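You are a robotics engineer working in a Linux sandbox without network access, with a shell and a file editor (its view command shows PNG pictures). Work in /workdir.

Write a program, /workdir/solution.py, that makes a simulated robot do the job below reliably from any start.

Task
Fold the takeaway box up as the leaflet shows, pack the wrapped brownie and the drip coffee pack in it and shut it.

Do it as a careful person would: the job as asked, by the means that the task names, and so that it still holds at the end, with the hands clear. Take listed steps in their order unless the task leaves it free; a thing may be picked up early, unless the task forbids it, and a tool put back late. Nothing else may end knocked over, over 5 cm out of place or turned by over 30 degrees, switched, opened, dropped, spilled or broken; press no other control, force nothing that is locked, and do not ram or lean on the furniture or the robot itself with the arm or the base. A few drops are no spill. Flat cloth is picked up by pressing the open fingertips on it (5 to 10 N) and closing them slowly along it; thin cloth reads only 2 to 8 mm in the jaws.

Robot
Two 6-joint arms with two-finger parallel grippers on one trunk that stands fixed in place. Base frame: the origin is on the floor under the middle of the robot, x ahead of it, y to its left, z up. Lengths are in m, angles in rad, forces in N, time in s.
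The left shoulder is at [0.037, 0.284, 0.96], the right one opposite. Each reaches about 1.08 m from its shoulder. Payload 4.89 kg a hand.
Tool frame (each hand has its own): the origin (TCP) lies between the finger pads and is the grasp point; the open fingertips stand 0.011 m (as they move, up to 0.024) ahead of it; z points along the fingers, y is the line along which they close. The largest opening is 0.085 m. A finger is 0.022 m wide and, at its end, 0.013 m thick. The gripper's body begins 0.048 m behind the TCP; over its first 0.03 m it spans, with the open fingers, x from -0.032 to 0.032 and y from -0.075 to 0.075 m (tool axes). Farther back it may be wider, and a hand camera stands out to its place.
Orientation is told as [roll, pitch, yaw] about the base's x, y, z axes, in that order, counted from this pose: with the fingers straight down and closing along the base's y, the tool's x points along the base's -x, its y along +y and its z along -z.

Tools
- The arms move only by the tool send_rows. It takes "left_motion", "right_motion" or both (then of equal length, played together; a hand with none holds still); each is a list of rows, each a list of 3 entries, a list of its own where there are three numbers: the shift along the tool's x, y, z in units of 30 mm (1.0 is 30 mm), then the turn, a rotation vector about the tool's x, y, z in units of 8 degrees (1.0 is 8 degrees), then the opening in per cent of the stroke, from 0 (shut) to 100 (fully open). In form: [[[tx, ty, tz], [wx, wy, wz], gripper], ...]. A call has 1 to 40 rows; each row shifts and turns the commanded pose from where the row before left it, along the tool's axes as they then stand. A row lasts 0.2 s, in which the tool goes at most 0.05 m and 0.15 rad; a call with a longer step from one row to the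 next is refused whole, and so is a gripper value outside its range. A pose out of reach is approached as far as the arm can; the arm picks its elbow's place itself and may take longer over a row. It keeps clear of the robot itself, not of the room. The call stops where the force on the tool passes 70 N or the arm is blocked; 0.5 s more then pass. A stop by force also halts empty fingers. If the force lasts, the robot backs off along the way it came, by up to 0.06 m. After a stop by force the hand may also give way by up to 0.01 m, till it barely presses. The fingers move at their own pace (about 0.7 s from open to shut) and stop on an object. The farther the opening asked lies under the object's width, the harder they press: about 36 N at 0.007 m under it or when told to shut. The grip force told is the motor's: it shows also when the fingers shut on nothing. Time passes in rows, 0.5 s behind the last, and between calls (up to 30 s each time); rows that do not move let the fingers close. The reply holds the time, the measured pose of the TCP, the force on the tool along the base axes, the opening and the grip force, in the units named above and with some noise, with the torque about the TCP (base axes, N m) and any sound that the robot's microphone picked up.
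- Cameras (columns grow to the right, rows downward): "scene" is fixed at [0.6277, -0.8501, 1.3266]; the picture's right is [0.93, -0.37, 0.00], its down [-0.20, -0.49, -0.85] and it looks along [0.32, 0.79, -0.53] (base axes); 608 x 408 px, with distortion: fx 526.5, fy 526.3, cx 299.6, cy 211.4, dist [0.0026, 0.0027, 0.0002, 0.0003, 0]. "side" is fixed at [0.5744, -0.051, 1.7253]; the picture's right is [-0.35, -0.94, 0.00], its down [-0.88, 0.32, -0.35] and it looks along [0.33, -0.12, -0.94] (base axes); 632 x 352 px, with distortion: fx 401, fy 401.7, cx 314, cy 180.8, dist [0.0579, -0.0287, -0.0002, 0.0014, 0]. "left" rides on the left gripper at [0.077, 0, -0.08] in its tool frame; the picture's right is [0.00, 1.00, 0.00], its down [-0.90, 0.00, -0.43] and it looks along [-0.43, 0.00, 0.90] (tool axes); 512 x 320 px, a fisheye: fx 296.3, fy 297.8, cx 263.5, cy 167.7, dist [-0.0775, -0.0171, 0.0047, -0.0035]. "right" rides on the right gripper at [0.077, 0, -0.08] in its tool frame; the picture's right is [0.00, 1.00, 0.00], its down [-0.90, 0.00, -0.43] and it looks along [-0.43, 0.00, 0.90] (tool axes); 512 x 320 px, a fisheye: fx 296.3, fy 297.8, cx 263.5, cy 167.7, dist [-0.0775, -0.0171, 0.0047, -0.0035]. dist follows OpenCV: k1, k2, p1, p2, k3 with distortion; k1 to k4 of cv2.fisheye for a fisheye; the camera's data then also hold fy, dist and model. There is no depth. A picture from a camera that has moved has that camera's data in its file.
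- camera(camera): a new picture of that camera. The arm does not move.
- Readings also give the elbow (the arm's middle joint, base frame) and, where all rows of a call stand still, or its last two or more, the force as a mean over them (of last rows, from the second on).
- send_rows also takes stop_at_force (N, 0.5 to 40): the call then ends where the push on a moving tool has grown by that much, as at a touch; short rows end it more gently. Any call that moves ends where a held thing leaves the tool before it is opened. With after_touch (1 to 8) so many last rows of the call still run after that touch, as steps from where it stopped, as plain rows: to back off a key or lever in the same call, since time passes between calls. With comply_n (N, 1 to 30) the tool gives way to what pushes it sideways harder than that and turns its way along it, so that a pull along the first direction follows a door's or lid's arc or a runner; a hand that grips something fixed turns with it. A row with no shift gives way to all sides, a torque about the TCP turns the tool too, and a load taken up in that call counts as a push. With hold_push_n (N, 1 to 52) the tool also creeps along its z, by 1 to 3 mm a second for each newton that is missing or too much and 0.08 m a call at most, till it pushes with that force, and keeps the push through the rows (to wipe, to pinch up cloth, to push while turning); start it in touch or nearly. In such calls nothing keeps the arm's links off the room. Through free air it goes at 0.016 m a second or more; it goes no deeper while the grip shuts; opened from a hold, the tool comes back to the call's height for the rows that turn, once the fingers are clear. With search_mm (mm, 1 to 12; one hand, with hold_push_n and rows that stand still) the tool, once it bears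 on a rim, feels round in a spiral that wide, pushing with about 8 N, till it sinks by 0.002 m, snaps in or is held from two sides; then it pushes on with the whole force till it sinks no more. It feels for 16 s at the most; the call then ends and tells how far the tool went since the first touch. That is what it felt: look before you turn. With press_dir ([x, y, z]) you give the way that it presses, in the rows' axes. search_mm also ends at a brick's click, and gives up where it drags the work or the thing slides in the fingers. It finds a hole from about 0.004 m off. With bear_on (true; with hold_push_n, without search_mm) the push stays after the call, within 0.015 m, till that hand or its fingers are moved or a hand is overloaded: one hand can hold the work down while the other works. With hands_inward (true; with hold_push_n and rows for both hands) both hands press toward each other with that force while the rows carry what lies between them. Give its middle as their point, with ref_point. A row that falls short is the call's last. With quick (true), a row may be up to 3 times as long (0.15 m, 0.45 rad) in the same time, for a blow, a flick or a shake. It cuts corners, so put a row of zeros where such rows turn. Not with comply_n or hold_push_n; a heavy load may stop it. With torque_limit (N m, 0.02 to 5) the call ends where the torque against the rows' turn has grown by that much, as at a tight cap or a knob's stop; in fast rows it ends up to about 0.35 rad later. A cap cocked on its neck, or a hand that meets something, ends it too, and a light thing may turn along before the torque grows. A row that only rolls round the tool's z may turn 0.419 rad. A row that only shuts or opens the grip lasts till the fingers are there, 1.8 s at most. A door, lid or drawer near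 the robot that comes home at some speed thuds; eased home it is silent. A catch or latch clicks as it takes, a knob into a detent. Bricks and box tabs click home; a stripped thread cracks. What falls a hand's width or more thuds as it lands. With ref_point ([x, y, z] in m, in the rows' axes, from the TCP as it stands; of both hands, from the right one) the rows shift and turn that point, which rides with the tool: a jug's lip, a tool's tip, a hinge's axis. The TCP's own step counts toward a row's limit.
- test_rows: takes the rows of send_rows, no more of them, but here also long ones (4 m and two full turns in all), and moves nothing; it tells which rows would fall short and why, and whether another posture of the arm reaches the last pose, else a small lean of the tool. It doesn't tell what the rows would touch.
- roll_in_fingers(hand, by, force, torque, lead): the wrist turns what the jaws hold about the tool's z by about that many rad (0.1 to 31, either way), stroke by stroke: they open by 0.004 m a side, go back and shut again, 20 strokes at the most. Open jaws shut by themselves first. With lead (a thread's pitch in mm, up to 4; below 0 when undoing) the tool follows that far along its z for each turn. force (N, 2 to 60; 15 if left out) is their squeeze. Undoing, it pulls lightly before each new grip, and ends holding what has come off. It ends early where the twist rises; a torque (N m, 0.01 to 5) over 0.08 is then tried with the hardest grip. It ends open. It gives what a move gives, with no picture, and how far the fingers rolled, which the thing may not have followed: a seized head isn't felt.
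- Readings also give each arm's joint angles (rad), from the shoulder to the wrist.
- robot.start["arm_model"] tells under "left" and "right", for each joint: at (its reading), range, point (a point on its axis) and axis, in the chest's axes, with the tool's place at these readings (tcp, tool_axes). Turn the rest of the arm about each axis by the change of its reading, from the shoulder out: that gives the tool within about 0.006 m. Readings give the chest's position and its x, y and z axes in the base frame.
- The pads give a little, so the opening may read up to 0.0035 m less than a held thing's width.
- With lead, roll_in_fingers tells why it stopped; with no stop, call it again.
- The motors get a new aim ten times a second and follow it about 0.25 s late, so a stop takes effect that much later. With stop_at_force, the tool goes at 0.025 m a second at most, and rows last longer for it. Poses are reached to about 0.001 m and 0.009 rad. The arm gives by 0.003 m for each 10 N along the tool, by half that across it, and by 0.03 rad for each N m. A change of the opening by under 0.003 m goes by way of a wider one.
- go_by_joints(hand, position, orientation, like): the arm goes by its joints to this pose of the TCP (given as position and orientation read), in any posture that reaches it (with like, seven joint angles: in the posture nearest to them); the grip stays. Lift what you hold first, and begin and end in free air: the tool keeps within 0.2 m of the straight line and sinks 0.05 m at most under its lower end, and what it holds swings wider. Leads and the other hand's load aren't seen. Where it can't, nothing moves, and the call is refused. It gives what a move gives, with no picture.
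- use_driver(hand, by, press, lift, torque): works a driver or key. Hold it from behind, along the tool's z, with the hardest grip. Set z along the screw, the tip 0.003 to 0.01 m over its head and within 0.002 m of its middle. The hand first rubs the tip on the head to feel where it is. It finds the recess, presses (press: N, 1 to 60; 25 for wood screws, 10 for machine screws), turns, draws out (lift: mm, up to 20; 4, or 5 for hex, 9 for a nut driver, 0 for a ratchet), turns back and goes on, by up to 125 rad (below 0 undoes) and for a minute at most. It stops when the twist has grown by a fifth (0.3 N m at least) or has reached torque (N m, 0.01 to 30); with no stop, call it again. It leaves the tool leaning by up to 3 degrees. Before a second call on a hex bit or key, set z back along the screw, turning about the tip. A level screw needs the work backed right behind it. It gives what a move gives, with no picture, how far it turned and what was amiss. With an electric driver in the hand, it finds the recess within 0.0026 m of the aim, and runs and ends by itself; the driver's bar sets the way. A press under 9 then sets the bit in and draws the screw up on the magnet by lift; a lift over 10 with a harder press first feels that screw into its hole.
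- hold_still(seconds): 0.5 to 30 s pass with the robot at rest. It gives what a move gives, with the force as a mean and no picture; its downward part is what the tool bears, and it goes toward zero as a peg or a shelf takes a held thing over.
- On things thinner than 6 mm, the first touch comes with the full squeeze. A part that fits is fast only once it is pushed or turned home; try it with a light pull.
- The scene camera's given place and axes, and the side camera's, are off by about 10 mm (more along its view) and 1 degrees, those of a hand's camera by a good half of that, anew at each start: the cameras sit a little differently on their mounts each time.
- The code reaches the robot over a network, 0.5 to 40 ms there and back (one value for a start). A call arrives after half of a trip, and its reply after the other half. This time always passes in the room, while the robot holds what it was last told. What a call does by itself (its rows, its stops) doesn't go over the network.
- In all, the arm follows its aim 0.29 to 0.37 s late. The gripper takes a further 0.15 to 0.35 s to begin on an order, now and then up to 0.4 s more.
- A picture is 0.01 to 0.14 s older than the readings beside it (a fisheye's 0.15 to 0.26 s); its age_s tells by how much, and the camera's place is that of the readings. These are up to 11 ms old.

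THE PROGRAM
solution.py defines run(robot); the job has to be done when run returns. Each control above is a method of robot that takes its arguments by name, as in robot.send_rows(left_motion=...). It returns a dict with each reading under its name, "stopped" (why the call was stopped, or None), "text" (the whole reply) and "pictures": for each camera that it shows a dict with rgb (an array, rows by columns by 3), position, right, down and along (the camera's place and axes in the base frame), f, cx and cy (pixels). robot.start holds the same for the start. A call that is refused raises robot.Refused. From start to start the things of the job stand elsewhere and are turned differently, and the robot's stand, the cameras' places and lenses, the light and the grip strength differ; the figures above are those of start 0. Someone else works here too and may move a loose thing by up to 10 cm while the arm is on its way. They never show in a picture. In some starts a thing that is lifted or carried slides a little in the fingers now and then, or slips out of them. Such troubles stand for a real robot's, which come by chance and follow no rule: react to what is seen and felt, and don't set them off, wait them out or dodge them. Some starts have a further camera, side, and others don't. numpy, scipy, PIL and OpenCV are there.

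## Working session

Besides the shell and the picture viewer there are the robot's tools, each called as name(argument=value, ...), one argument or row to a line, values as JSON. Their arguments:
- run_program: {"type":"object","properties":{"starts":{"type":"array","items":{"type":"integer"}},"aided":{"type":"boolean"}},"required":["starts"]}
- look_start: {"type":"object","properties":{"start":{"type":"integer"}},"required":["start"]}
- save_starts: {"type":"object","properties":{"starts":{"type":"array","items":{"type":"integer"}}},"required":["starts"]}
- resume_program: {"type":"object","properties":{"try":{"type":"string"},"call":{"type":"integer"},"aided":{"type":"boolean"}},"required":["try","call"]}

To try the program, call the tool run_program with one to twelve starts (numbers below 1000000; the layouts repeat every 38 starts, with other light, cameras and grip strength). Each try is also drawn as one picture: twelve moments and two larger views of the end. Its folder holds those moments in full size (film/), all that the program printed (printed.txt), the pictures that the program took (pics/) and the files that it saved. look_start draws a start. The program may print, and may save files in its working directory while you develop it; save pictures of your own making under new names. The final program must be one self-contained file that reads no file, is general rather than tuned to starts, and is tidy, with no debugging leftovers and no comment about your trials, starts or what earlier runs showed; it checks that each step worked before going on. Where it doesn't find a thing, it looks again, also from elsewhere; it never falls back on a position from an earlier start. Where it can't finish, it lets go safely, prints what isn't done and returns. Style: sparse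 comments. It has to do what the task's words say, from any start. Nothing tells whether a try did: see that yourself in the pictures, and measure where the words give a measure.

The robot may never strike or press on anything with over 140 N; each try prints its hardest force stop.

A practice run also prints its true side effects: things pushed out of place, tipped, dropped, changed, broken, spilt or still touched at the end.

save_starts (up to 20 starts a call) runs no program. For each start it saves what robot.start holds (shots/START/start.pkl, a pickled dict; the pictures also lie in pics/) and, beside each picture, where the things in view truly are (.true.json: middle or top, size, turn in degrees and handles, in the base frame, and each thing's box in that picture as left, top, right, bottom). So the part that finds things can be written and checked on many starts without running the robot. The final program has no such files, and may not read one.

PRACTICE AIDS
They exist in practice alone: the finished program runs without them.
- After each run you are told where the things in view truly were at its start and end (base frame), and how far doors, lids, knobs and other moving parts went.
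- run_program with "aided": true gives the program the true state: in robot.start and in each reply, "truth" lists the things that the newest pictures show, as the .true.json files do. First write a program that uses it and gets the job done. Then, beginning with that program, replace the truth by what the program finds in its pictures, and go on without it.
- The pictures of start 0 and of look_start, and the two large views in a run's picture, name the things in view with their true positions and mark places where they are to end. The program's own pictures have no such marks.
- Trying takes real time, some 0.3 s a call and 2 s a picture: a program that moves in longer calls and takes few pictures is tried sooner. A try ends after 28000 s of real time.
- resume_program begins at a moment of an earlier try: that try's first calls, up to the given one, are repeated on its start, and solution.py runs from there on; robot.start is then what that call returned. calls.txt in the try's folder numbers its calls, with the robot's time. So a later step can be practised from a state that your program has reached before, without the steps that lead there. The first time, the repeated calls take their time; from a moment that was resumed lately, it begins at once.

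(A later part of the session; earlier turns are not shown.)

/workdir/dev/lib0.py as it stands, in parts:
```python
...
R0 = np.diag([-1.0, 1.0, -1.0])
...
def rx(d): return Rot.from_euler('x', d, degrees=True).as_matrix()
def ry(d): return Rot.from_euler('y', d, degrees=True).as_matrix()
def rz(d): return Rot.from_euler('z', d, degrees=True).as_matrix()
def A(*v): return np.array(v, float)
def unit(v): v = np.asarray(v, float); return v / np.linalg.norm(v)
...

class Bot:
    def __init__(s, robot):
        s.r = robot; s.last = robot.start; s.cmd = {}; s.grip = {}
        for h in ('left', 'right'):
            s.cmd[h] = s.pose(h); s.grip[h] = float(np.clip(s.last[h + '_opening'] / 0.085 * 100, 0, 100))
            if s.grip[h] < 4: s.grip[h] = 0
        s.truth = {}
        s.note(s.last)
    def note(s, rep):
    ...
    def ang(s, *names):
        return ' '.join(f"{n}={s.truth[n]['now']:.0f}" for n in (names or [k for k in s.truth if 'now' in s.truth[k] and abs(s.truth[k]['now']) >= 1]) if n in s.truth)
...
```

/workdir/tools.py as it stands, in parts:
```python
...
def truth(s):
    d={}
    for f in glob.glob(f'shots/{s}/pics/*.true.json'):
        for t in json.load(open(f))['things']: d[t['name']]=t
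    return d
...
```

View /workdir/v/a.png

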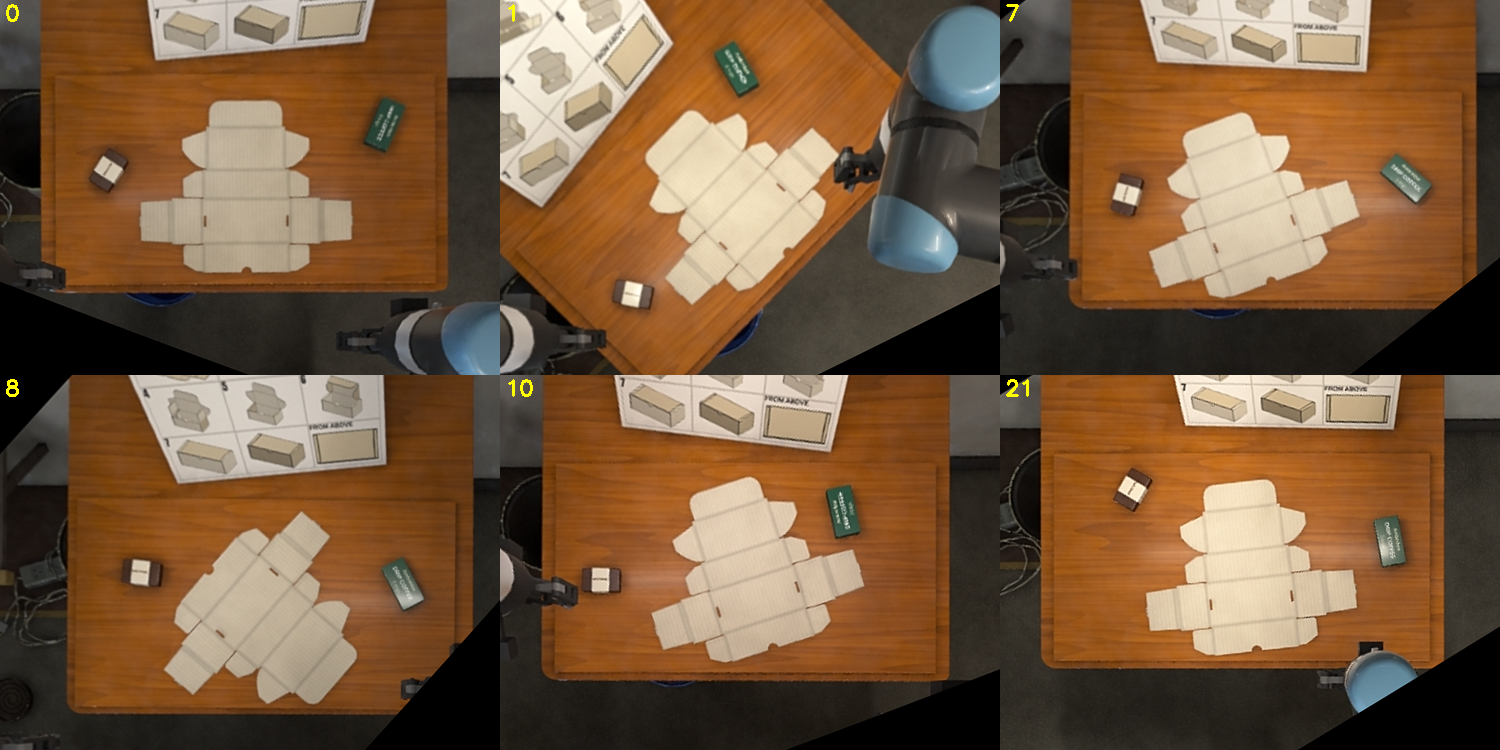

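```bash
cd /workdir; cat > dev/model.py <<'E'
"""Offline geometry (mm, box frame): panels, gripper boxes, IK, clearance, drawing."""
import pickle, numpy as np, cv2
from scipy.spatial.transform import Rotation as Rot
from scipy.optimize import least_squares
exec(open('/workdir/dev/lib0.py').read().split('class Bot')[0])
def mir(P,su=1,sv=1): return [(su*a,sv*b) for a,b in P]
PAN={}
def panel(n,par,piv,ax,poly): PAN[n]=(par,A(piv[0],piv[1],1.5),A(*ax),np.array(poly,float))
panel('base',None,(0,0),(1,0,0),[(-44,-88),(44,-88),(44,88),(-44,88)])
panel('F','base',(-44,0),(0,1,0),[(-44,-86.5),(-102.3,-86.5),(-102.3,86.5),(-44,86.5)])
panel('B','base',(44,0),(0,-1,0),[(44,-86.5),(102,-86.5),(102,86.5),(44,86.5)])
panel('lid','B',(102,0),(0,-1,0),[(102,-78),(186.5,-78),(186.5,78),(102,78)])
panel('flap','lid',(186.5,0),(0,-1,0),[(186.5,-73),(222,-73),(233,-66),(238,-53),(238,53),(233,66),(222,73),(186.5,73)])
for s,n in ((1,'L'),(-1,'R')):
    ear=[(46.5,85),(100.5,85),(100,101),(84,125.5),(46.5,125.5)]
    panel('eF'+n,'F',(0,85*s),(s,0,0),mir(ear,-1,s)); panel('eB'+n,'B',(0,85*s),(s,0,0),mir(ear,1,s))
    panel('o'+n,'base',(0,88*s),(s,0,0),mir([(-45.5,88),(45.5,88),(45.5,146.3),(-45.5,146.3)],1,s))
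    panel('t'+n,'o'+n,(0,146.3*s),(s,0,0),mir([(-42,146.3),(42,146.3),(42,153),(-42,153)],1,s))
    panel('i'+n,'t'+n,(0,153*s),(s,0,0),mir([(-41.5,153),(41.5,153),(38.5,209.5),(-38.5,209.5)],1,s))
    panel('w'+n,'lid',(0,77*s),(s,0,0),mir([(104,77),(179,77),(163,127),(150,125),(128,113),(111,95)],1,s))
def poses(ang):
    T={}
    for n,(par,piv,ax,poly) in PAN.items():
        R=Rot.from_rotvec(ax*np.radians(ang.get(n,0))).as_matrix(); t=piv-R@piv
        if par: Rp,tp=T[par]; R,t=Rp@R,Rp@t+tp
        T[n]=(R,t)
    return T
_S={}
def samples(n,st=3):
    if n not in _S:
        p=PAN[n][3]; o=[]
        for a,b in zip(p,np.roll(p,-1,0)):
            k=int(np.linalg.norm(b-a)/2)+1; o+=list(a+(b-a)*np.arange(k)[:,None]/k)
        lo,hi=p.min(0),p.max(0)
        o+=[(x,y) for x in np.arange(lo[0],hi[0],st) for y in np.arange(lo[1],hi[1],st) if cv2.pointPolygonTest(p.astype(np.float32),(float(x),float(y)),False)>0]
        o=np.array(o); _S[n]=np.c_[o,np.full(len(o),1.5)]
    return _S[n]
def tipz(op): return np.interp(op,[0,20.6,42.9,64,85],[23.9,24.0,22.0,17.9,10.9])
def hand_boxes(op):
    h=op/2; t=tipz(op); B={}
    for s,n in ((1,'+'),(-1,'-')):
        def bx(k,x,y0,y1,z0,z1): B[k+n]=(A(-x,min(s*y0,s*y1),z0),A(x,max(s*y0,s*y1),z1))
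        bx('pad',11,h,h+6.35,t-37.5,t); bx('back',9,h+6.35,h+13,t-37.5,t-4)
        bx('fol',13.5,h+6,h+34,t-62,t-30); bx('kn',19,10,h+20,-80,t-40); bx('cpl',9,30,63+op/7,-90,-42)
    B['palm']=(A(-32,-42,-100),A(32,42,-48)); B['body']=(A(-40,-40,-200),A(40,40,-100)); B['wrist']=(A(-50,-50,-290),A(50,50,-190))
    B['cam']=(A(30,-22,-125),A(96,22,-78)); B['side']=(A(-58,-25,-125),A(-30,25,-80))
    return B
def boxdist(P,lo,hi):
    d=np.maximum(lo-P,P-hi); return np.linalg.norm(np.maximum(d,0),axis=1)+np.minimum(d.max(1),0)
def hand_pts(op,st=8):
    o=[]
    for lo,hi in hand_boxes(op).values():
        g=np.stack(np.meshgrid(*[np.linspace(a,b,int((b-a)/st)+2) for a,b in zip(lo,hi)],indexing='ij'),-1).reshape(-1,3)
        o.append(g[((g==lo)|(g==hi)).any(1)])
    return np.vstack(o)
def clear(tcp,R,op,ang,lim=4,skip=()):
    out={}; T=poses(ang); B=hand_boxes(op)
    for n,(Rp,tp) in T.items():
        if n in skip: continue
        P=(samples(n)@Rp.T+tp-tcp)@R
        for k,(lo,hi) in B.items():
            d=boxdist(P,lo,hi).min()-1.5
            if d<lim: out[n+':'+k]=round(float(d),1)
    for k,(lo,hi) in B.items():
        z=tcp[2]+np.minimum(R[2]*lo,R[2]*hi).sum()
        if z<lim and k[:3]!='pad': out['board:'+k]=round(float(z),1)
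    return out
def hands(a,b):
    P=(hand_pts(a[2])@a[1].T+a[0]-b[0])@b[1]
    return min((round(float(boxdist(P,lo,hi).min()),1),k) for k,(lo,hi) in hand_boxes(b[2]).items())
ARM=pickle.load(open('/workdir/shots/2/start.pkl','rb'))['arm_model']
J=[0,1,3,4,5,6]
def fk(h,q):
    m=ARM[h]; R=np.eye(3); t=np.zeros(3); pts=[]
    for j,a in zip(J,q):
        p=A(*m['point'][j]); pts.append(R@p+t+A(0,0,.96))
        Rj=Rot.from_rotvec(unit(m['axis'][j])*(a-m['at'][j])).as_matrix()
        t=R@(p-Rj@p)+t; R=R@Rj
    return R@A(*m['tcp'])+t+A(0,0,.96),R@np.array(m['tool_axes']).T,np.array(pts)
def ik(h,p,R,q0=None):
    m=ARM[h]; rg=np.array(m['range'])[J]
    q0=np.array(m['at'])[J] if q0 is None else q0
    def f(q):
        a,b,_=fk(h,q); return np.r_[a-p,0.2*Rot.from_matrix(b@R.T).as_rotvec()]
    r=least_squares(f,q0,bounds=(rg[:,0],rg[:,1]),max_nfev=60)
    return r.x,np.linalg.norm(r.fun)*1000
def draw(items,ang,views=((0,0),(90,0),(0,90)),k=1.1,size=(520,420),label=''):
    """items: [(tcp,R,op)], views: (azimuth, elevation); azimuth 0 looks along +u"""
    out=[]
    for az,el in views:
        V=rz(az)@ry(el); fw,lf,upv=V.T
        pr=lambda P:np.c_[size[0]/2-k*(P@lf),size[1]*(0.88 if el<60 else 0.5)-k*(P@upv)]
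        im=np.full((size[1],size[0],3),255,np.uint8); F=[]
        for n,(Rp,tp) in poses(ang).items():
            p=PAN[n][3]; P=np.c_[p,np.full(len(p),1.5)]@Rp.T+tp; F.append((P,(150,90,0)))
        for (tcp,R,op),c in zip(items,((200,0,0),(0,0,200),(0,140,0))):
            for lo,hi in hand_boxes(op).values():
                F.append((np.array([[x,y,z] for x in (lo[0],hi[0]) for y in (lo[1],hi[1]) for z in (lo[2],hi[2])])@R.T+tcp,c))
        for P,c in F:
            hll=cv2.convexHull((pr(P)*16).astype(np.int32)); o=im.copy(); cv2.fillConvexPoly(o,hll,c,cv2.LINE_AA,4); im=cv2.addWeighted(im,.88,o,.12,0); cv2.polylines(im,[hll],True,c,1,cv2.LINE_AA,4)
        cv2.putText(im,label,(4,14),0,.5,(0,0,0),1); out.append(im)
    return np.hstack(out)
E
cat > /tmp/a.py <<'E'
import sys; sys.path[:0]=['/workdir','/workdir/dev']
from model import *
import time
t=time.time()
for p,R in ((A(.75,-.04,.77),R0),(A(.95,-.14,.77),R0),(A(.95,-.14,.77),ry(-25)@R0),(A(.8,-.2,.83),rx(80)@rz(90)@R0),(A(.8,-.2,.83),rx(80)@rz(-90)@R0)):
    q,e=ik('right',p,R); print(np.degrees(q).round(),e)
print(time.time()-t)
print(rx(35)@R0, ry(-25)@R0)
E
python /tmp/a.py
```

```text
[ 19.  53.  68. 121.  90.  19.] 2.602824130421839e-05
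[ 9. 86.  2. 89. 90.  9.] 5.109830223238663
[ 10.  66.  52. 143.  94.   9.] 1.2295889705477202e-07
[ -12.   57.   72.   79.   15. -140.] 1.5517557878479555e-06
[-12.  57.  72.  79.  15.  40.] 4.678407584244326e-09
0.31507301330566406
[[-1.      0.      0.    ]
 [ 0.      0.8192  0.5736]
 [ 0.      0.5736 -0.8192]] [[-0.9063  0.      0.4226]
 [ 0.      1.      0.    ]
 [-0.4226  0.     -0.9063]]
```

```bash
cd /workdir; cat > dev/lib1.py <<'E'
import numpy as np, cv2
from scipy.spatial.transform import Rotation as Rot
np.set_printoptions(precision=1, suppress=True, linewidth=200)
R0 = np.diag([-1.0, 1.0, -1.0])
L, Rt = 'left', 'right'
def rx(d): return Rot.from_euler('x', d, degrees=True).as_matrix()
def ry(d): return Rot.from_euler('y', d, degrees=True).as_matrix()
def rz(d): return Rot.from_euler('z', d, degrees=True).as_matrix()
def A(*v): return np.array(v, float)
def unit(v): v = np.asarray(v, float); return v / np.linalg.norm(v)
def sin(d): return np.sin(np.radians(d))
def cos(d): return np.cos(np.radians(d))
def frame(z, y):
    z = unit(z); y = np.asarray(y, float); y = unit(y - z * (y @ z))
    return np.column_stack([np.cross(y, z), y, z])
def lean(back=0, left=0, spin=0): return ry(back) @ rx(-left) @ rz(spin) @ R0
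def tipz(op): return np.interp(op, [0, 20.6, 42.9, 64, 85], [23.9, 24.0, 22.0, 17.9, 10.9])
def at(p, R, op=0, x=0, y=0, up=0): return (np.asarray(p, float) - R @ A(x, y, tipz(op) - up), R, op)
def lowest(R, op):
    h, t = op / 2, tipz(op)
    P = A(*[(a * x, b * y, z) for a in (1, -1) for b in (1, -1) for x, y, z in ((11, h + 6.35, t), (9, h + 13, t - 4))])
    return (P @ R[2]).min()
def blend(a, b, t):
    return (a[0] + (b[0] - a[0]) * t, a[1] @ Rot.from_rotvec(t * Rot.from_matrix(a[1].T @ b[1]).as_rotvec()).as_matrix(), a[2] + (b[2] - a[2]) * t)
def shift(w, du=0, dv=0, dz=0): return (w[0] + A(du, dv, dz), w[1], w[2])
def other(rep): return [l for l in rep['text'].split('\n') if not l.startswith(('left_', 'right_', 'chest', 'clock', 'left joints', 'right joints'))]
SHORT = {'front wall': 'F', 'back wall': 'B', 'lid': 'lid', 'tuck flap': 'flap'}
for _s, _n in (('left', 'L'), ('right', 'R')):
    SHORT.update({f'{_s} front ear': 'eF' + _n, f'{_s} back ear': 'eB' + _n, f'{_s} outer wall': 'o' + _n, f'{_s} wall top': 't' + _n, f'{_s} inner wall': 'i' + _n, f'{_s} lid wing': 'w' + _n})

class Bot:
    """Poses are (TCP in mm, rotation, opening in mm) in the box's frame."""
    def __init__(s, robot):
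        s.r = robot; s.last = robot.start; s.truth = {}; s.note(s.last)
        s.O = A(750, -40, 748); s.Q = np.eye(3)
        s.cmd = {h: s.world(h) for h in (L, Rt)}
        s.op = {h: s.last[h + '_opening'] * 1000 for h in (L, Rt)}
        for h in s.op:
            if s.op[h] < 4 or s.last[h + '_grasp_force'] > 10: s.op[h] = 0
    def note(s, rep):
        if 'left_position' in rep: s.last = rep
        s.fresh = set()
        for t in (rep.get('truth') or []):
            n = t['name'].replace('takeaway box ', ''); n = SHORT.get(n, n); s.truth[n] = t; s.fresh.add(n)
    def locate(s):
        t = s.truth['takeaway box']; s.O = A(t['centre'][0] * 1e3, t['centre'][1] * 1e3, s.O[2]); s.Q = rz(t['yaw'] + 90)
    def world(s, h): return np.array(s.last[h + '_position']) * 1e3, Rot.from_euler('xyz', s.last[h + '_orientation']).as_matrix() @ R0
    def pose(s, h):
        p, R = s.world(h); return s.Q.T @ (p - s.O), s.Q.T @ R, s.op[h]
    def aim(s, h):
        p, R = s.cmd[h]; return s.Q.T @ (p - s.O), s.Q.T @ R, s.op[h]
    def force(s, h): return s.Q.T @ np.array(s.last[h + '_wrist_force'])
    def move(s, left=None, right=None, step=35, turn=0.13, wait=0, **kw):
        paths = {h: p for h, p in ((L, left), (Rt, right)) if p is not None}
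        n = max(len(p) for p in paths.values())
        rows = {h: [] for h in paths}; poses = {h: [] for h in paths}
        cur = dict(s.cmd)
        for i in range(n + wait):
            goal = {}; k = 1
            for h, p in paths.items():
                P, R, op = p[min(i, len(p) - 1)]
                P, R = s.O + s.Q @ P, s.Q @ R
                rv = Rot.from_matrix(cur[h][1].T @ R).as_rotvec()
                goal[h] = (P, R, rv, op)
                k = max(k, int(np.ceil(np.linalg.norm(P - cur[h][0]) / step - 1e-6)), int(np.ceil(np.linalg.norm(rv) / turn - 1e-6)))
            for h, (P, R, rv, op) in goal.items():
                p0, Rc = cur[h]; d = (P - p0) / k
                for j in range(k):
                    rows[h].append([(Rc.T @ d / 30).tolist(), (rv / k / np.radians(8)).tolist(), float(np.clip(op / 0.85, 0, 100))])
                    Rc = Rc @ Rot.from_rotvec(rv / k).as_matrix()
                    poses[h].append((p0 + d * (j + 1), Rc))
                cur[h] = (P, R)
        m = len(next(iter(rows.values())))
        for a in range(0, m, 40):
            rep = s.r.send_rows(**{h + '_motion': rows[h][a:a + 40] for h in rows}, **kw)
            s.note(rep); b = min(a + 40, m) - 1
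            short = [l for l in other(rep) if 'short by' in l]
            if short: print('SHORT', short[0][:200])
            for h in rows:
                s.cmd[h] = poses[h][b]; s.op[h] = rows[h][b][2] * 0.85
                if rep['stopped'] or short or 'hold_push_n' in kw or 'comply_n' in kw: s.cmd[h] = s.world(h)
            for l in other(rep):
                if 'sound' in l.lower() or 'click' in l.lower(): print('   >', l[:150])
            if rep['stopped']:
                ('stop_at_force' in kw or print('STOPPED', rep['stopped'])); break
        return rep
    def go(s, h, *path, **kw): return s.move(**{h: list(path)}, **kw)
    def settle(s, *hands):
        aims = {h: [s.aim(h)] for h in hands}
        s.move(**aims, wait=1)
        for h in hands: s.cmd[h] = s.world(h)
        s.move(**aims)
    def touch(s, h, d, force=3, step=3):
        rep = s.go(h, shift(s.aim(h), *d), step=step, stop_at_force=force)
        return bool(rep['stopped'])
    def press(s, h, want=30):
        s.touch(h, (0, 0, -16))
        z = s.pose(h)[0][2] + lowest(*s.pose(h)[1:])
        for i in range(3):
            miss = want - s.force(h)[2]
            if abs(miss) < 0.2 * want: break
            s.go(h, shift(s.aim(h), dz=-miss / 3.6), step=4, wait=1)
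        return z
    def cam(s, name):
        rep = s.r.camera(camera=name); s.note(rep)
        return rep['pictures'][name]
    def ang(s, *names):
        return ' '.join(f"{n}={t['now']:.0f}" for n, t in s.truth.items() if 'now' in t and n in s.fresh and (n in names or not names and abs(t['now']) >= 1))
    def brief(s, tag, h=Rt, *names):
        t = s.truth.get('takeaway box', {})
        c = s.Q.T @ (A(*t['centre']) * 1e3 - s.O)
        print(tag, f"e{np.round(s.pose(h)[0]-s.aim(h)[0],1)} F{s.force(h)} |", s.ang(*names), '|', c.round().astype(int), '%.0f' % (t['yaw'] + 90), t['tilt'])
E
cat > dev/e10.py <<'E'
def run(robot):
    b = Bot(robot); b.locate()
    Rh = lean(-30, 10, 0)
    hold = at((-22, 10, 12), Rh, 50)
    hold = shift(hold, dz=10 - (hold[0][2] + lowest(Rh, 50)))
    Rs = lean(-20, -8, 0); op = 40
    sc = at((198, -81, 10), Rs, op, y=-op / 2)
    b.move(left=[shift(hold, dz=100), hold], right=[shift(sc, dz=100), sc])
    b.settle(L, Rt)
    print('hold z', b.press(L, 35), b.force(L))
    b.touch(Rt, (0, 0, -16)); w = b.pose(Rt); print('board', w[0][2] + lowest(Rs, op))
    b.go(Rt, shift(b.aim(Rt), dz=0.6)); b.brief('up')
    b.touch(Rt, (0, 14, 0), force=2, step=1.5); b.brief('edge'); print(b.pose(Rt)[0] + Rs @ A(0, -op / 2, tipz(op)))
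    b.go(Rt, shift(b.aim(Rt), dv=3), step=2); b.brief('press')
    w0 = b.aim(Rt)
    for z in (5, 10, 20, 30):
        b.go(Rt, shift(w0, du=-z * z / 310, dz=z), step=3); b.brief(f'z{z}')
    b.cam('scene')
    b.go(Rt, shift(w0, dv=-10, dz=30), step=3); b.brief('off')
    b.cam('right'); b.brief('off')
E
cat dev/lib1.py dev/e10.py > solution.py
python - <<'E'
import sys; sys.path[:0]=['/workdir','/workdir/dev']
from model import *
exec(open('dev/lib1.py').read())
print(lean(-30,10,0)[:,2], lean(-20,-8,0)[:,2])
E
```

```text
[ 0.5 -0.2 -0.9] [ 0.3  0.1 -0.9]
```

run_program(
  starts=[2],
  aided=true,
)

```text
start 2: the program ran to its end; ended at 24 s after 18 calls; force stops 0; side effects: takeaway box is still touched; picture: runs/014_start2/film.png
truly, at the start (base frame, m): takeaway box middle [0.75, -0.04, 0.749], turned -90.0 degrees; wrapped brownie middle [0.855, 0.251, 0.756], turned 109.0 degrees; takeaway box inside top [0.754, -0.04, 0.751], turned -90.0 degrees; drip coffee pack middle [0.904, -0.25, 0.756], turned -167.0 degrees; takeaway box left inner wall middle [0.75, 0.141, 0.749], turned to -0.0 degrees (shut 90.0, open 0.0); takeaway box left wall top middle [0.75, 0.11, 0.749], turned to -0.0 degrees (shut 90.0, open 0.0); takeaway box left front ear middle [0.679, 0.064, 0.749], turned to -0.0 degrees (shut 90.0, open 0.0); takeaway box right inner wall middle [0.75, -0.221, 0.749], turned to -0.0 degrees (shut 90.0, open 0.0); takeaway box left outer wall middle [0.75, 0.078, 0.749], turned to 0.0 degrees (shut 90.0, open 0.0); takeaway box right front ear middle [0.679, -0.144, 0.749], turned to -0.0 degrees (shut 90.0, open 0.0); takeaway box right wall top middle [0.75, -0.19, 0.749], turned to -0.0 degrees (shut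 90.0, open 0.0); takeaway box right outer wall middle [0.75, -0.158, 0.749], turned to 0.0 degrees (shut 90.0, open 0.0); takeaway box left back ear middle [0.821, 0.064, 0.749], turned to 0.0 degrees (shut 90.0, open 0.0); takeaway box right back ear middle [0.821, -0.144, 0.749], turned to 0.0 degrees (shut 90.0, open 0.0); takeaway box front wall middle [0.677, -0.04, 0.749], turned to 0.0 degrees (shut 90.0, open 0.0); takeaway box left lid wing middle [0.894, 0.058, 0.749], turned to 0.0 degrees (shut 90.0, open 0.0)
truly, at the end (base frame, m): takeaway box middle [0.75, -0.043, 0.749], turned -89.0 degrees; wrapped brownie middle [0.855, 0.251, 0.756], turned 109.0 degrees; takeaway box inside top [0.754, -0.043, 0.751], turned -89.0 degrees; drip coffee pack middle [0.904, -0.25, 0.756], turned -167.0 degrees; takeaway box front wall middle [0.677, -0.044, 0.75], turned to 0.2 degrees (shut 90.0, open 0.0); takeaway box right lid wing middle [0.896, -0.137, 0.75], turned to 0.0 degrees (shut 90.0, open 0.0); takeaway box tuck flap middle [0.962, -0.038, 0.75], turned to 0.1 degrees (shut 90.0, open 0.0); takeaway box left front ear middle [0.676, 0.059, 0.75], turned to 0.1 degrees (shut 90.0, open 0.0); takeaway box lid middle [0.894, -0.039, 0.75], turned to 0.5 degrees (shut 90.0, open 0.0); takeaway box left outer wall middle [0.747, 0.075, 0.75], turned to 0.1 degrees (shut 90.0, open 0.0); takeaway box back wall middle [0.823, -0.041, 0.749], turned to -0.0 degrees (shut 90.0, open 0.0); box board middle [0.835, -0.04, 0.744], turned -90.0 degrees; takeaway box right front ear middle [0.681, -0.148, 0.75], turned to 0.0 degrees (shut 90.0, open 0.0); takeaway box left back ear middle [0.819, 0.063, 0.75], turned to 0.0 degrees (shut 90.0, open 0.0);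 takeaway box left wall top middle [0.747, 0.107, 0.75], turned to 0.0 degrees (shut 90.0, open 0.0); takeaway box right back ear middle [0.824, -0.145, 0.75], turned to 0.1 degrees (shut 90.0, open 0.0)
truly, parts that move: takeaway box left inner wall turns from 90 (shut) to 0 (open) degrees: -0 at the start, -0 to -0 on the way, -0 at the end; takeaway box left wall top turns from 90 (shut) to 0 (open) degrees: -0 at the start, -0 to -0 on the way, 0 at the end; takeaway box left front ear turns from 90 (shut) to 0 (open) degrees: -0 at the start, -0 to 0.1 on the way, 0.1 at the end; takeaway box right inner wall turns from 90 (shut) to 0 (open) degrees: -0 at the start, -0 to -0 on the way, -0 at the end; takeaway box left outer wall turns from 90 (shut) to 0 (open) degrees: 0 at the start, 0 to 0.3 on the way, 0.1 at the end; takeaway box right front ear turns from 90 (shut) to 0 (open) degrees: -0 at the start, -0 to -0 on the way, 0 at the end; takeaway box right wall top turns from 90 (shut) to 0 (open) degrees: -0 at the start, -0 to -0 on the way, -0 at the end; takeaway box right outer wall turns from 90 (shut) to 0 (open) degrees: 0 at the start, 0 to 0 on the way, 0 at the end
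hold z 3.2060513013928045 [-1.6  8.5 24.8]
board 0.47765414836680975
up e[ 0.1  0.  -0.5] F[0.1 0.4 0.6] |  | [-1 -5  1] 0 0
edge e[0. 0. 0.] F[ 1.1 -0.1  0.2] |  | [ 0 -4  1] 1 0
[199.1 -73.8   5.2]
press e[-0.2 -0.5 -0.2] F[ 1.  -2.7  1.6] |  | [ 0 -3  1] 1 0
z5 e[-0.9  0.  -1.4] F[ 2.9 -1.8 -0.3] | B=1 | [ 0 -3  1] 1 0
z10 e[-0.4  1.  -0.4] F[0.8 0.  0.2] | lid=2 B=3 | [ 0 -3  2] 1 0
z20 e[-0.8  0.1 -0.4] F[ 0.  -0.5 -1.1] |  | [ 0 -3  1] 1 0
z30 e[-0.7 -0.5  0.7] F[ 0.3 -0.5  0.5] |  | [ 0 -3  1] 1 0
off e[ 0.2 -1.7  0.2] F[ 1.1 -0.6  0.4] |  | [ 0 -3  1] 1 0
off e[ 0.2 -1.7  0.2] F[ 1.1 -0.6  0.4] |  | [ 0 -3  1] 1 0
```

```bash
cd /workdir; sed -i "s/{n}={t\['now'\]:.0f}/{n}={t['now']:.1f}/; s/abs(t\['now'\]) >= 1/abs(t['now']) >= .5/" dev/lib1.py
cat > dev/e11.py <<'E'
def run(robot):
    b = Bot(robot); b.locate()
    Rh = lean(-30, 0, 0)
    hold = at((-20, 10, 12), Rh, 0, x=11)
    Rs = lean(-20, 0, 90); op = 0
    print(Rs)
    sc = at((200, -81, 10), Rs, op, x=-11)
    b.move(left=[shift(hold, dz=100), hold], right=[shift(sc, dz=100), sc])
    b.settle(L, Rt)
    print('hold z', b.press(L, 40), b.force(L))
    b.touch(Rt, (0, 0, -16)); w = b.pose(Rt); print('board', w[0][2] + lowest(Rs, op))
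    b.go(Rt, shift(b.aim(Rt), dz=0.3)); b.brief('up')
    b.touch(Rt, (0, 14, 0), force=2, step=1.5); b.brief('edge'); print(b.pose(Rt)[0] + Rs @ A(-11, 0, tipz(op)))
    b.go(Rt, shift(b.aim(Rt), dv=4), step=2); b.brief('press')
    w0 = b.aim(Rt)
    b.go(Rt, shift(w0, dz=6), step=3); b.brief('z6')
    for i in range(3): b.go(Rt, b.aim(Rt), wait=10); b.brief('wait')
    for z in (10, 20, 30):
        b.go(Rt, shift(w0, du=-z * z / 310, dz=z), step=5); b.brief(f'z{z}')
    b.go(Rt, shift(w0, dv=-10, dz=30), step=3); b.brief('off')
E
cat dev/lib1.py dev/e11.py > solution.py
```

```text
(no output)
```

run_program(
  starts=[2],
  aided=true,
)

```text
start 2: the program ran to its end; ended at 31 s after 19 calls; force stops 0; side effects: takeaway box is still touched; picture: runs/015_start2/film.png
truly, at the start (base frame, m): takeaway box middle [0.75, -0.04, 0.749], turned -90.0 degrees; wrapped brownie middle [0.855, 0.251, 0.756], turned 109.0 degrees; takeaway box inside top [0.754, -0.04, 0.751], turned -90.0 degrees; drip coffee pack middle [0.904, -0.25, 0.756], turned -167.0 degrees; takeaway box left inner wall middle [0.75, 0.141, 0.749], turned to -0.0 degrees (shut 90.0, open 0.0); takeaway box left wall top middle [0.75, 0.11, 0.749], turned to -0.0 degrees (shut 90.0, open 0.0); takeaway box left front ear middle [0.679, 0.064, 0.749], turned to -0.0 degrees (shut 90.0, open 0.0); takeaway box right inner wall middle [0.75, -0.221, 0.749], turned to -0.0 degrees (shut 90.0, open 0.0); takeaway box left outer wall middle [0.75, 0.078, 0.749], turned to 0.0 degrees (shut 90.0, open 0.0); takeaway box right front ear middle [0.679, -0.144, 0.749], turned to -0.0 degrees (shut 90.0, open 0.0); takeaway box right wall top middle [0.75, -0.19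, 0.749], turned to -0.0 degrees (shut 90.0, open 0.0); takeaway box right outer wall middle [0.75, -0.158, 0.749], turned to 0.0 degrees (shut 90.0, open 0.0); takeaway box left back ear middle [0.821, 0.064, 0.749], turned to 0.0 degrees (shut 90.0, open 0.0); takeaway box right back ear middle [0.821, -0.144, 0.749], turned to 0.0 degrees (shut 90.0, open 0.0); takeaway box front wall middle [0.677, -0.04, 0.749], turned to 0.0 degrees (shut 90.0, open 0.0); takeaway box left lid wing middle [0.894, 0.058, 0.749], turned to 0.0 degrees (shut 90.0, open 0.0)
truly, at the end (base frame, m): takeaway box middle [0.749, -0.038, 0.749], turned -88.0 degrees; wrapped brownie middle [0.855, 0.251, 0.756], turned 109.0 degrees; takeaway box inside top [0.753, -0.038, 0.751], turned -88.0 degrees; drip coffee pack middle [0.904, -0.25, 0.756], turned -167.0 degrees; takeaway box front wall middle [0.676, -0.041, 0.75], turned to 0.0 degrees (shut 90.0, open 0.0); takeaway box right lid wing middle [0.896, -0.132, 0.75], turned to 0.0 degrees (shut 90.0, open 0.0); takeaway box back wall middle [0.822, -0.036, 0.75], turned to 0.0 degrees (shut 90.0, open 0.0); takeaway box left front ear middle [0.675, 0.063, 0.75], turned to 0.0 degrees (shut 90.0, open 0.0); takeaway box tuck flap middle [0.961, -0.032, 0.75], turned to 0.1 degrees (shut 90.0, open 0.0); box board middle [0.835, -0.04, 0.744], turned -90.0 degrees; takeaway box left outer wall middle [0.745, 0.079, 0.749], turned to 0.0 degrees (shut 90.0, open 0.0); takeaway box lid middle [0.893, -0.034, 0.75], turned to -0.0 degrees (shut 90.0, open 0.0); takeaway box right front ear middle [0.681, -0.144, 0.75], turned to 0.0 degrees (shut 90.0, open 0.0); takeaway box right back ear middle [0.823, -0.14, 0.75], turned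 to 0.0 degrees (shut 90.0, open 0.0); takeaway box right outer wall middle [0.753, -0.156, 0.75], turned to 0.0 degrees (shut 90.0, open 0.0); takeaway box left back ear middle [0.817, 0.068, 0.75], turned to 0.0 degrees (shut 90.0, open 0.0)
truly, parts that move: takeaway box left inner wall turns from 90 (shut) to 0 (open) degrees: -0 at the start, -0 to -0 on the way, -0 at the end; takeaway box left wall top turns from 90 (shut) to 0 (open) degrees: -0 at the start, -0 to -0 on the way, -0 at the end; takeaway box left front ear turns from 90 (shut) to 0 (open) degrees: -0 at the start, -0 to -0 on the way, 0 at the end; takeaway box right inner wall turns from 90 (shut) to 0 (open) degrees: -0 at the start, -0 to -0 on the way, -0 at the end; takeaway box left outer wall turns from 90 (shut) to 0 (open) degrees: 0 at the start, 0 to 0 on the way, 0 at the end; takeaway box right front ear turns from 90 (shut) to 0 (open) degrees: -0 at the start, -0 to -0 on the way, 0 at the end; takeaway box right wall top turns from 90 (shut) to 0 (open) degrees: -0 at the start, -0 to -0 on the way, -0 at the end; takeaway box right outer wall turns from 90 (shut) to 0 (open) degrees: 0 at the start, 0 to 0 on the way, 0 at the end
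[[-0.  -0.9  0.3]
 [-1.   0.   0. ]
 [-0.  -0.3 -0.9]]
hold z 2.8824602749316774 [-6.3  2.9 35. ]
board 0.4695184530988179
up e[ 0.   0.  -0.3] F[0.  0.7 2.9] |  | [1 0 1] 0 0
edge e[0. 0. 0.] F[-0.5  0.4  0.3] |  | [1 0 1] 1 0
[201.1 -68.8   3.1]
press e[-1.1 -0.4  0. ] F[ 0.7 -1.8  1.7] |  | [-1  1  2] 2 0
z6 e[-1.6  0.8 -1.7] F[ 0.5  0.5 -0.5] |  | [-1  2  1] 2 0
wait e[-1.4  0.7 -1.5] F[-0.5  0.3  0. ] |  | [-1  2  1] 2 0
wait e[-1.4  0.7 -1.5] F[0.1 1.1 0. ] |  | [-1  2  1] 2 0
wait e[-1.4  0.7 -1.5] F[ 0.4 -0.3 -0.2] |  | [-1  2  1] 2 0
z10 e[-1.1 -0.4 -1.1] F[-1.1 -0.2  0.9] |  | [-1  2  1] 2 0
z20 e[-0.3 -1.4 -1.2] F[ 0.5 -0.3  0.2] |  | [-1  2  1] 2 0
z30 e[-0.4 -1.3 -0.7] F[ 0.4 -0.2  0.2] |  | [-1  2  1] 2 0
off e[-0.9 -0.7 -0.3] F[ 0.2 -0.4  0.1] |  | [-1  2  1] 2 0
```

```bash
cd /workdir; cat > dev/e12.py <<'E'
def run(robot):
    b = Bot(robot); b.locate()
    Rh = lean(-30, 0, 0)
    hold = at((-20, -20, 12), Rh, 60, x=11)
    Rs = rz(-18) @ lean(0, -15, 0); op = 0
    n = A(cos(18), -sin(18), 0)
    sc = at(A(174, -94, 12) + 8 * n, Rs, op, x=11)
    b.move(left=[shift(hold, dz=100), hold], right=[shift(sc, dz=100), sc])
    b.settle(L, Rt)
    print('hold z', b.press(L, 35), b.force(L), b.last['left_opening'], b.last['left_torque'])
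    b.touch(Rt, (0, 0, -16)); w = b.pose(Rt); print('board', w[0][2] + lowest(Rs, op))
    b.go(Rt, shift(b.aim(Rt), *(-12 * n)), step=3); b.brief('press'); print(b.pose(Rt)[0] + Rs @ A(11, 0, tipz(op)))
    w0 = b.aim(Rt)
    b.go(Rt, shift(w0, dz=6), step=3); b.brief('z6')
    for i in range(3): b.go(Rt, b.aim(Rt), wait=10); b.brief('wait')
    for z in (10, 20, 30, 45):
        b.go(Rt, shift(w0, du=-z * z / 260, dz=z), step=5); b.brief(f'z{z}')
    b.go(Rt, shift(w0, du=10, dz=45), step=3); b.brief('off')
E
cat dev/lib1.py dev/e12.py > solution.py
```

```text
(no output)
```

run_program(
  starts=[2],
  aided=true,
)

```text
start 2: the program ran to its end; ended at 31 s after 18 calls; force stops 0; side effects: none; picture: runs/016_start2/film.png
truly, at the start (base frame, m): takeaway box middle [0.75, -0.04, 0.749], turned -90.0 degrees; wrapped brownie middle [0.855, 0.251, 0.756], turned 109.0 degrees; takeaway box inside top [0.754, -0.04, 0.751], turned -90.0 degrees; drip coffee pack middle [0.904, -0.25, 0.756], turned -167.0 degrees; takeaway box left inner wall middle [0.75, 0.141, 0.749], turned to -0.0 degrees (shut 90.0, open 0.0); takeaway box left wall top middle [0.75, 0.11, 0.749], turned to -0.0 degrees (shut 90.0, open 0.0); takeaway box left front ear middle [0.679, 0.064, 0.749], turned to -0.0 degrees (shut 90.0, open 0.0); takeaway box right inner wall middle [0.75, -0.221, 0.749], turned to -0.0 degrees (shut 90.0, open 0.0); takeaway box left outer wall middle [0.75, 0.078, 0.749], turned to 0.0 degrees (shut 90.0, open 0.0); takeaway box right front ear middle [0.679, -0.144, 0.749], turned to -0.0 degrees (shut 90.0, open 0.0); takeaway box right wall top middle [0.75, -0.19, 0.749], turned to -0.0 degrees (shut 90.0, open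 0.0); takeaway box right outer wall middle [0.75, -0.158, 0.749], turned to 0.0 degrees (shut 90.0, open 0.0); takeaway box left back ear middle [0.821, 0.064, 0.749], turned to 0.0 degrees (shut 90.0, open 0.0); takeaway box right back ear middle [0.821, -0.144, 0.749], turned to 0.0 degrees (shut 90.0, open 0.0); takeaway box front wall middle [0.677, -0.04, 0.749], turned to 0.0 degrees (shut 90.0, open 0.0); takeaway box left lid wing middle [0.894, 0.058, 0.749], turned to 0.0 degrees (shut 90.0, open 0.0)
truly, at the end (base frame, m): takeaway box middle [0.751, -0.04, 0.749], turned -90.0 degrees; wrapped brownie middle [0.855, 0.251, 0.756], turned 109.0 degrees; takeaway box inside top [0.755, -0.04, 0.751], turned -90.0 degrees; drip coffee pack middle [0.904, -0.25, 0.756], turned -167.0 degrees; takeaway box front wall middle [0.678, -0.04, 0.75], turned to 0.1 degrees (shut 90.0, open 0.0); takeaway box right lid wing middle [0.895, -0.138, 0.749], turned to -0.0 degrees (shut 90.0, open 0.0); takeaway box back wall middle [0.824, -0.04, 0.749], turned to -0.0 degrees (shut 90.0, open 0.0); takeaway box right outer wall middle [0.751, -0.158, 0.75], turned to 0.0 degrees (shut 90.0, open 0.0); takeaway box right front ear middle [0.68, -0.144, 0.75], turned to 0.0 degrees (shut 90.0, open 0.0); box board middle [0.835, -0.04, 0.744], turned -90.0 degrees; takeaway box right back ear middle [0.822, -0.144, 0.75], turned to 0.0 degrees (shut 90.0, open 0.0); takeaway box tuck flap middle [0.963, -0.04, 0.75], turned to -0.0 degrees (shut 90.0, open 0.0); takeaway box right wall top middle [0.751, -0.19, 0.75], turned to -0.0 degrees (shut 90.0, open 0.0); takeaway box left front ear middle [0.68, 0.064, 0.75], turned to 0.0 degrees (shut 90.0, open 0.0);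 takeaway box lid middle [0.895, -0.04, 0.749], turned to 0.0 degrees (shut 90.0, open 0.0); takeaway box left outer wall middle [0.751, 0.077, 0.75], turned to 0.0 degrees (shut 90.0, open 0.0)
truly, parts that move: takeaway box left inner wall turns from 90 (shut) to 0 (open) degrees: -0 at the start, -0 to -0 on the way, -0 at the end; takeaway box left wall top turns from 90 (shut) to 0 (open) degrees: -0 at the start, -0 to -0 on the way, -0 at the end; takeaway box left front ear turns from 90 (shut) to 0 (open) degrees: -0 at the start, -0 to -0 on the way, 0 at the end; takeaway box right inner wall turns from 90 (shut) to 0 (open) degrees: -0 at the start, -0 to -0 on the way, -0 at the end; takeaway box left outer wall turns from 90 (shut) to 0 (open) degrees: 0 at the start, 0 to 0 on the way, 0 at the end; takeaway box right front ear turns from 90 (shut) to 0 (open) degrees: -0 at the start, -0 to -0 on the way, 0 at the end; takeaway box right wall top turns from 90 (shut) to 0 (open) degrees: -0 at the start, -0 to -0 on the way, -0 at the end; takeaway box right outer wall turns from 90 (shut) to 0 (open) degrees: 0 at the start, 0 to 0.1 on the way, 0 at the end
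hold z 3.124952454399047 [-1.4  0.2 30.1] 0.062 [0.17, 0.04, -0.03]
board 0.17087181529024065
STOPPED stopped in row 1 (left hand): the held thing left the tool; the commanded pose is now the measured one
press e[0. 0. 0.] F[0.8 0.7 0.6] |  | [1 0 1] 0 0
[182.6 -96.9   1.8]
z6 e[ 0.8 -0.3 -0.3] F[0.1 0.3 0. ] |  | [1 0 1] 0 0
wait e[ 0.8 -0.2 -0.3] F[ 0.5  0.5 -0.5] |  | [1 0 1] 0 0
wait e[ 0.8 -0.3 -0.3] F[-0.5  0.3  0. ] |  | [1 0 1] 0 0
wait e[ 0.8 -0.2 -0.3] F[0.1 1.1 0. ] |  | [1 0 1] 0 0
z10 e[ 0.2  0.1 -0.3] F[ 0.4 -0.3 -0.2] |  | [1 0 1] 0 0
z20 e[0.9 0.1 0.9] F[-1.1 -0.2  0.8] |  | [1 0 1] 0 0
z30 e[ 1.3 -0.8  0. ] F[ 0.5 -0.3  0.2] |  | [1 0 1] 0 0
z45 e[ 0.3  0.1 -0.4] F[ 0.4 -0.2  0.1] |  | [1 0 1] 0 0
off e[-0.8  1.3  0.3] F[ 0.2 -0.2  0. ] |  | [1 0 1] 0 0
```

```bash
cd /workdir; python - <<'E'
s=open('dev/lib1.py').read()
s=s.replace("""F{s.force(h)} |", s.ang""","""F{s.force(h)} H{s.force(L if h == Rt else Rt).round().astype(int)} |", s.ang""")
s=s.replace("""    def cam(s, name):""","""    def bear(s, h, want=30):
        s.touch(h, (0, 0, -16))
        z = s.pose(h)[0][2] + lowest(*s.pose(h)[1:])
        w = s.aim(h)
        s.go(h, w, wait=7, hold_push_n=want, bear_on=True, press_dir=(w[1].T @ A(0, 0, -1)).tolist())
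        return z
    def cam(s, name):""")
open('dev/lib1.py','w').write(s)
s=open('dev/e12.py').read()
s=s.replace("Rh, 60, x=11","Rh, 85, x=11").replace("b.press(L, 35)","b.bear(L, 35)")
open('dev/e12.py','w').write(s)
E
cat dev/lib1.py dev/e12.py > solution.py; grep -n "" runs/016_start2/calls.txt | sed -n 5,12p | cut -c1-300
```

```text
5:5 8.9 s send_rows
6:6 10.8 s send_rows
7:7 12.6 s send_rows
8:8 14.4 s send_rows
9:9 15.1 s send_rows
10:10 16.1 s send_rows
11:11 18.9 s send_rows
12:12 21.7 s send_rows
```

run_program(
  starts=[2],
  aided=true,
)

```text
start 2: the program ran to its end; ended at 29 s after 16 calls; force stops 0; side effects: takeaway box is still touched; picture: runs/017_start2/film.png
truly, at the start (base frame, m): takeaway box middle [0.75, -0.04, 0.749], turned -90.0 degrees; wrapped brownie middle [0.855, 0.251, 0.756], turned 109.0 degrees; takeaway box inside top [0.754, -0.04, 0.751], turned -90.0 degrees; drip coffee pack middle [0.904, -0.25, 0.756], turned -167.0 degrees; takeaway box left inner wall middle [0.75, 0.141, 0.749], turned to -0.0 degrees (shut 90.0, open 0.0); takeaway box left wall top middle [0.75, 0.11, 0.749], turned to -0.0 degrees (shut 90.0, open 0.0); takeaway box left front ear middle [0.679, 0.064, 0.749], turned to -0.0 degrees (shut 90.0, open 0.0); takeaway box right inner wall middle [0.75, -0.221, 0.749], turned to -0.0 degrees (shut 90.0, open 0.0); takeaway box left outer wall middle [0.75, 0.078, 0.749], turned to 0.0 degrees (shut 90.0, open 0.0); takeaway box right front ear middle [0.679, -0.144, 0.749], turned to -0.0 degrees (shut 90.0, open 0.0); takeaway box right wall top middle [0.75, -0.19, 0.749], turned to -0.0 degrees (shut 90.0, open 0.0); takeaway box right outer wall middle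 [0.75, -0.158, 0.749], turned to 0.0 degrees (shut 90.0, open 0.0); takeaway box left back ear middle [0.821, 0.064, 0.749], turned to 0.0 degrees (shut 90.0, open 0.0); takeaway box right back ear middle [0.821, -0.144, 0.749], turned to 0.0 degrees (shut 90.0, open 0.0); takeaway box front wall middle [0.677, -0.04, 0.749], turned to 0.0 degrees (shut 90.0, open 0.0); takeaway box left lid wing middle [0.894, 0.058, 0.749], turned to 0.0 degrees (shut 90.0, open 0.0)
truly, at the end (base frame, m): takeaway box middle [0.75, -0.041, 0.749], turned -90.0 degrees; wrapped brownie middle [0.855, 0.251, 0.756], turned 109.0 degrees; takeaway box inside top [0.754, -0.041, 0.751], turned -90.0 degrees; drip coffee pack middle [0.904, -0.25, 0.756], turned -167.0 degrees; takeaway box front wall middle [0.677, -0.041, 0.749], turned to 0.1 degrees (shut 90.0, open 0.0); takeaway box right lid wing middle [0.894, -0.138, 0.75], turned to -0.0 degrees (shut 90.0, open 0.0); takeaway box back wall middle [0.823, -0.04, 0.75], turned to 0.1 degrees (shut 90.0, open 0.0); takeaway box right outer wall middle [0.75, -0.158, 0.749], turned to 0.0 degrees (shut 90.0, open 0.0); takeaway box right front ear middle [0.679, -0.145, 0.749], turned to 0.1 degrees (shut 90.0, open 0.0); box board middle [0.835, -0.04, 0.744], turned -90.0 degrees; takeaway box right back ear middle [0.822, -0.144, 0.75], turned to 0.1 degrees (shut 90.0, open 0.0); takeaway box tuck flap middle [0.962, -0.04, 0.75], turned to -0.0 degrees (shut 90.0, open 0.0); takeaway box lid middle [0.895, -0.04, 0.75], turned to -0.1 degrees (shut 90.0, open 0.0); takeaway box right wall top middle [0.751, -0.19, 0.75], turned to -0.0 degrees (shut 90.0, open 0.0); takeaway box left front ear middle [0.679, 0.063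, 0.749], turned to 0.0 degrees (shut 90.0, open 0.0); takeaway box left outer wall middle [0.75, 0.077, 0.749], turned to 0.0 degrees (shut 90.0, open 0.0)
truly, parts that move: takeaway box left inner wall turns from 90 (shut) to 0 (open) degrees: -0 at the start, -0 to -0 on the way, -0 at the end; takeaway box left wall top turns from 90 (shut) to 0 (open) degrees: -0 at the start, -0 to -0 on the way, -0 at the end; takeaway box left front ear turns from 90 (shut) to 0 (open) degrees: -0 at the start, -0 to -0 on the way, 0 at the end; takeaway box right inner wall turns from 90 (shut) to 0 (open) degrees: -0 at the start, -0 to -0 on the way, -0 at the end; takeaway box left outer wall turns from 90 (shut) to 0 (open) degrees: 0 at the start, 0 to 0 on the way, 0 at the end; takeaway box right front ear turns from 90 (shut) to 0 (open) degrees: -0 at the start, -0 to 0.1 on the way, 0.1 at the end; takeaway box right wall top turns from 90 (shut) to 0 (open) degrees: -0 at the start, -0 to -0 on the way, -0 at the end; takeaway box right outer wall turns from 90 (shut) to 0 (open) degrees: 0 at the start, 0 to 0 on the way, 0 at the end
hold z 2.7781455787722287 [-5.8  5.4 33.8] 0.0857 [0.17, 0.21, 0.0]
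board 0.3708718152902861
press e[ 3.9 -2.2  1.3] F[12.1 -2.  -0.4] H[-7  5 35] |  | [0 0 1] 0 0
[173.9 -94.7   3.3]
z6 e[ 3.6 -2.4  1.5] F[10.  -4.3  0. ] H[-6  5 35] | wR=1.5 B=2.0 lid=1.8 | [0 0 1] 0 0
wait e[ 3.6 -2.3  1.5] F[ 8.2 -4.5  0. ] H[-6  4 34] | wR=1.5 B=2.0 lid=1.8 | [0 0 1] 0 0
wait e[ 3.5 -2.3  1.5] F[ 9.8 -4.8  0.6] H[-7  5 34] | wR=1.5 B=2.0 lid=1.8 | [0 0 1] 0 0
wait e[ 3.5 -2.2  1.5] F[ 9.9 -4.6  0.3] H[-6  5 34] | wR=1.5 B=2.0 lid=1.8 | [0 0 1] 0 0
z10 e[ 3.3 -2.   1.1] F[ 9.5 -4.4  0.8] H[-7  6 34] | wR=2.2 B=2.9 lid=3.0 | [0 0 1] 0 0
z20 e[ 2.7 -2.   2.1] F[10.1 -4.2  0.6] H[-7  5 34] | wR=4.4 B=5.5 lid=6.4 | [0 0 1] 0 0
z30 e[ 3.1 -1.7  0.9] F[ 6.1 -5.3  0.2] H[-6  6 34] | wR=6.8 B=8.7 lid=7.3 | [0 0 1] 0 0
z45 e[ 2.1 -1.1  1.2] F[ 5.  -3.8 -0.1] H[-6  5 34] | wR=10.9 B=13.2 lid=10.7 | [0 0 1] 0 0
off e[-0.3 -0.2 -0.7] F[ 0.2  0.8 -0.6] H[-6  4 34] |  | [ 0 -1  1] 0 0
```

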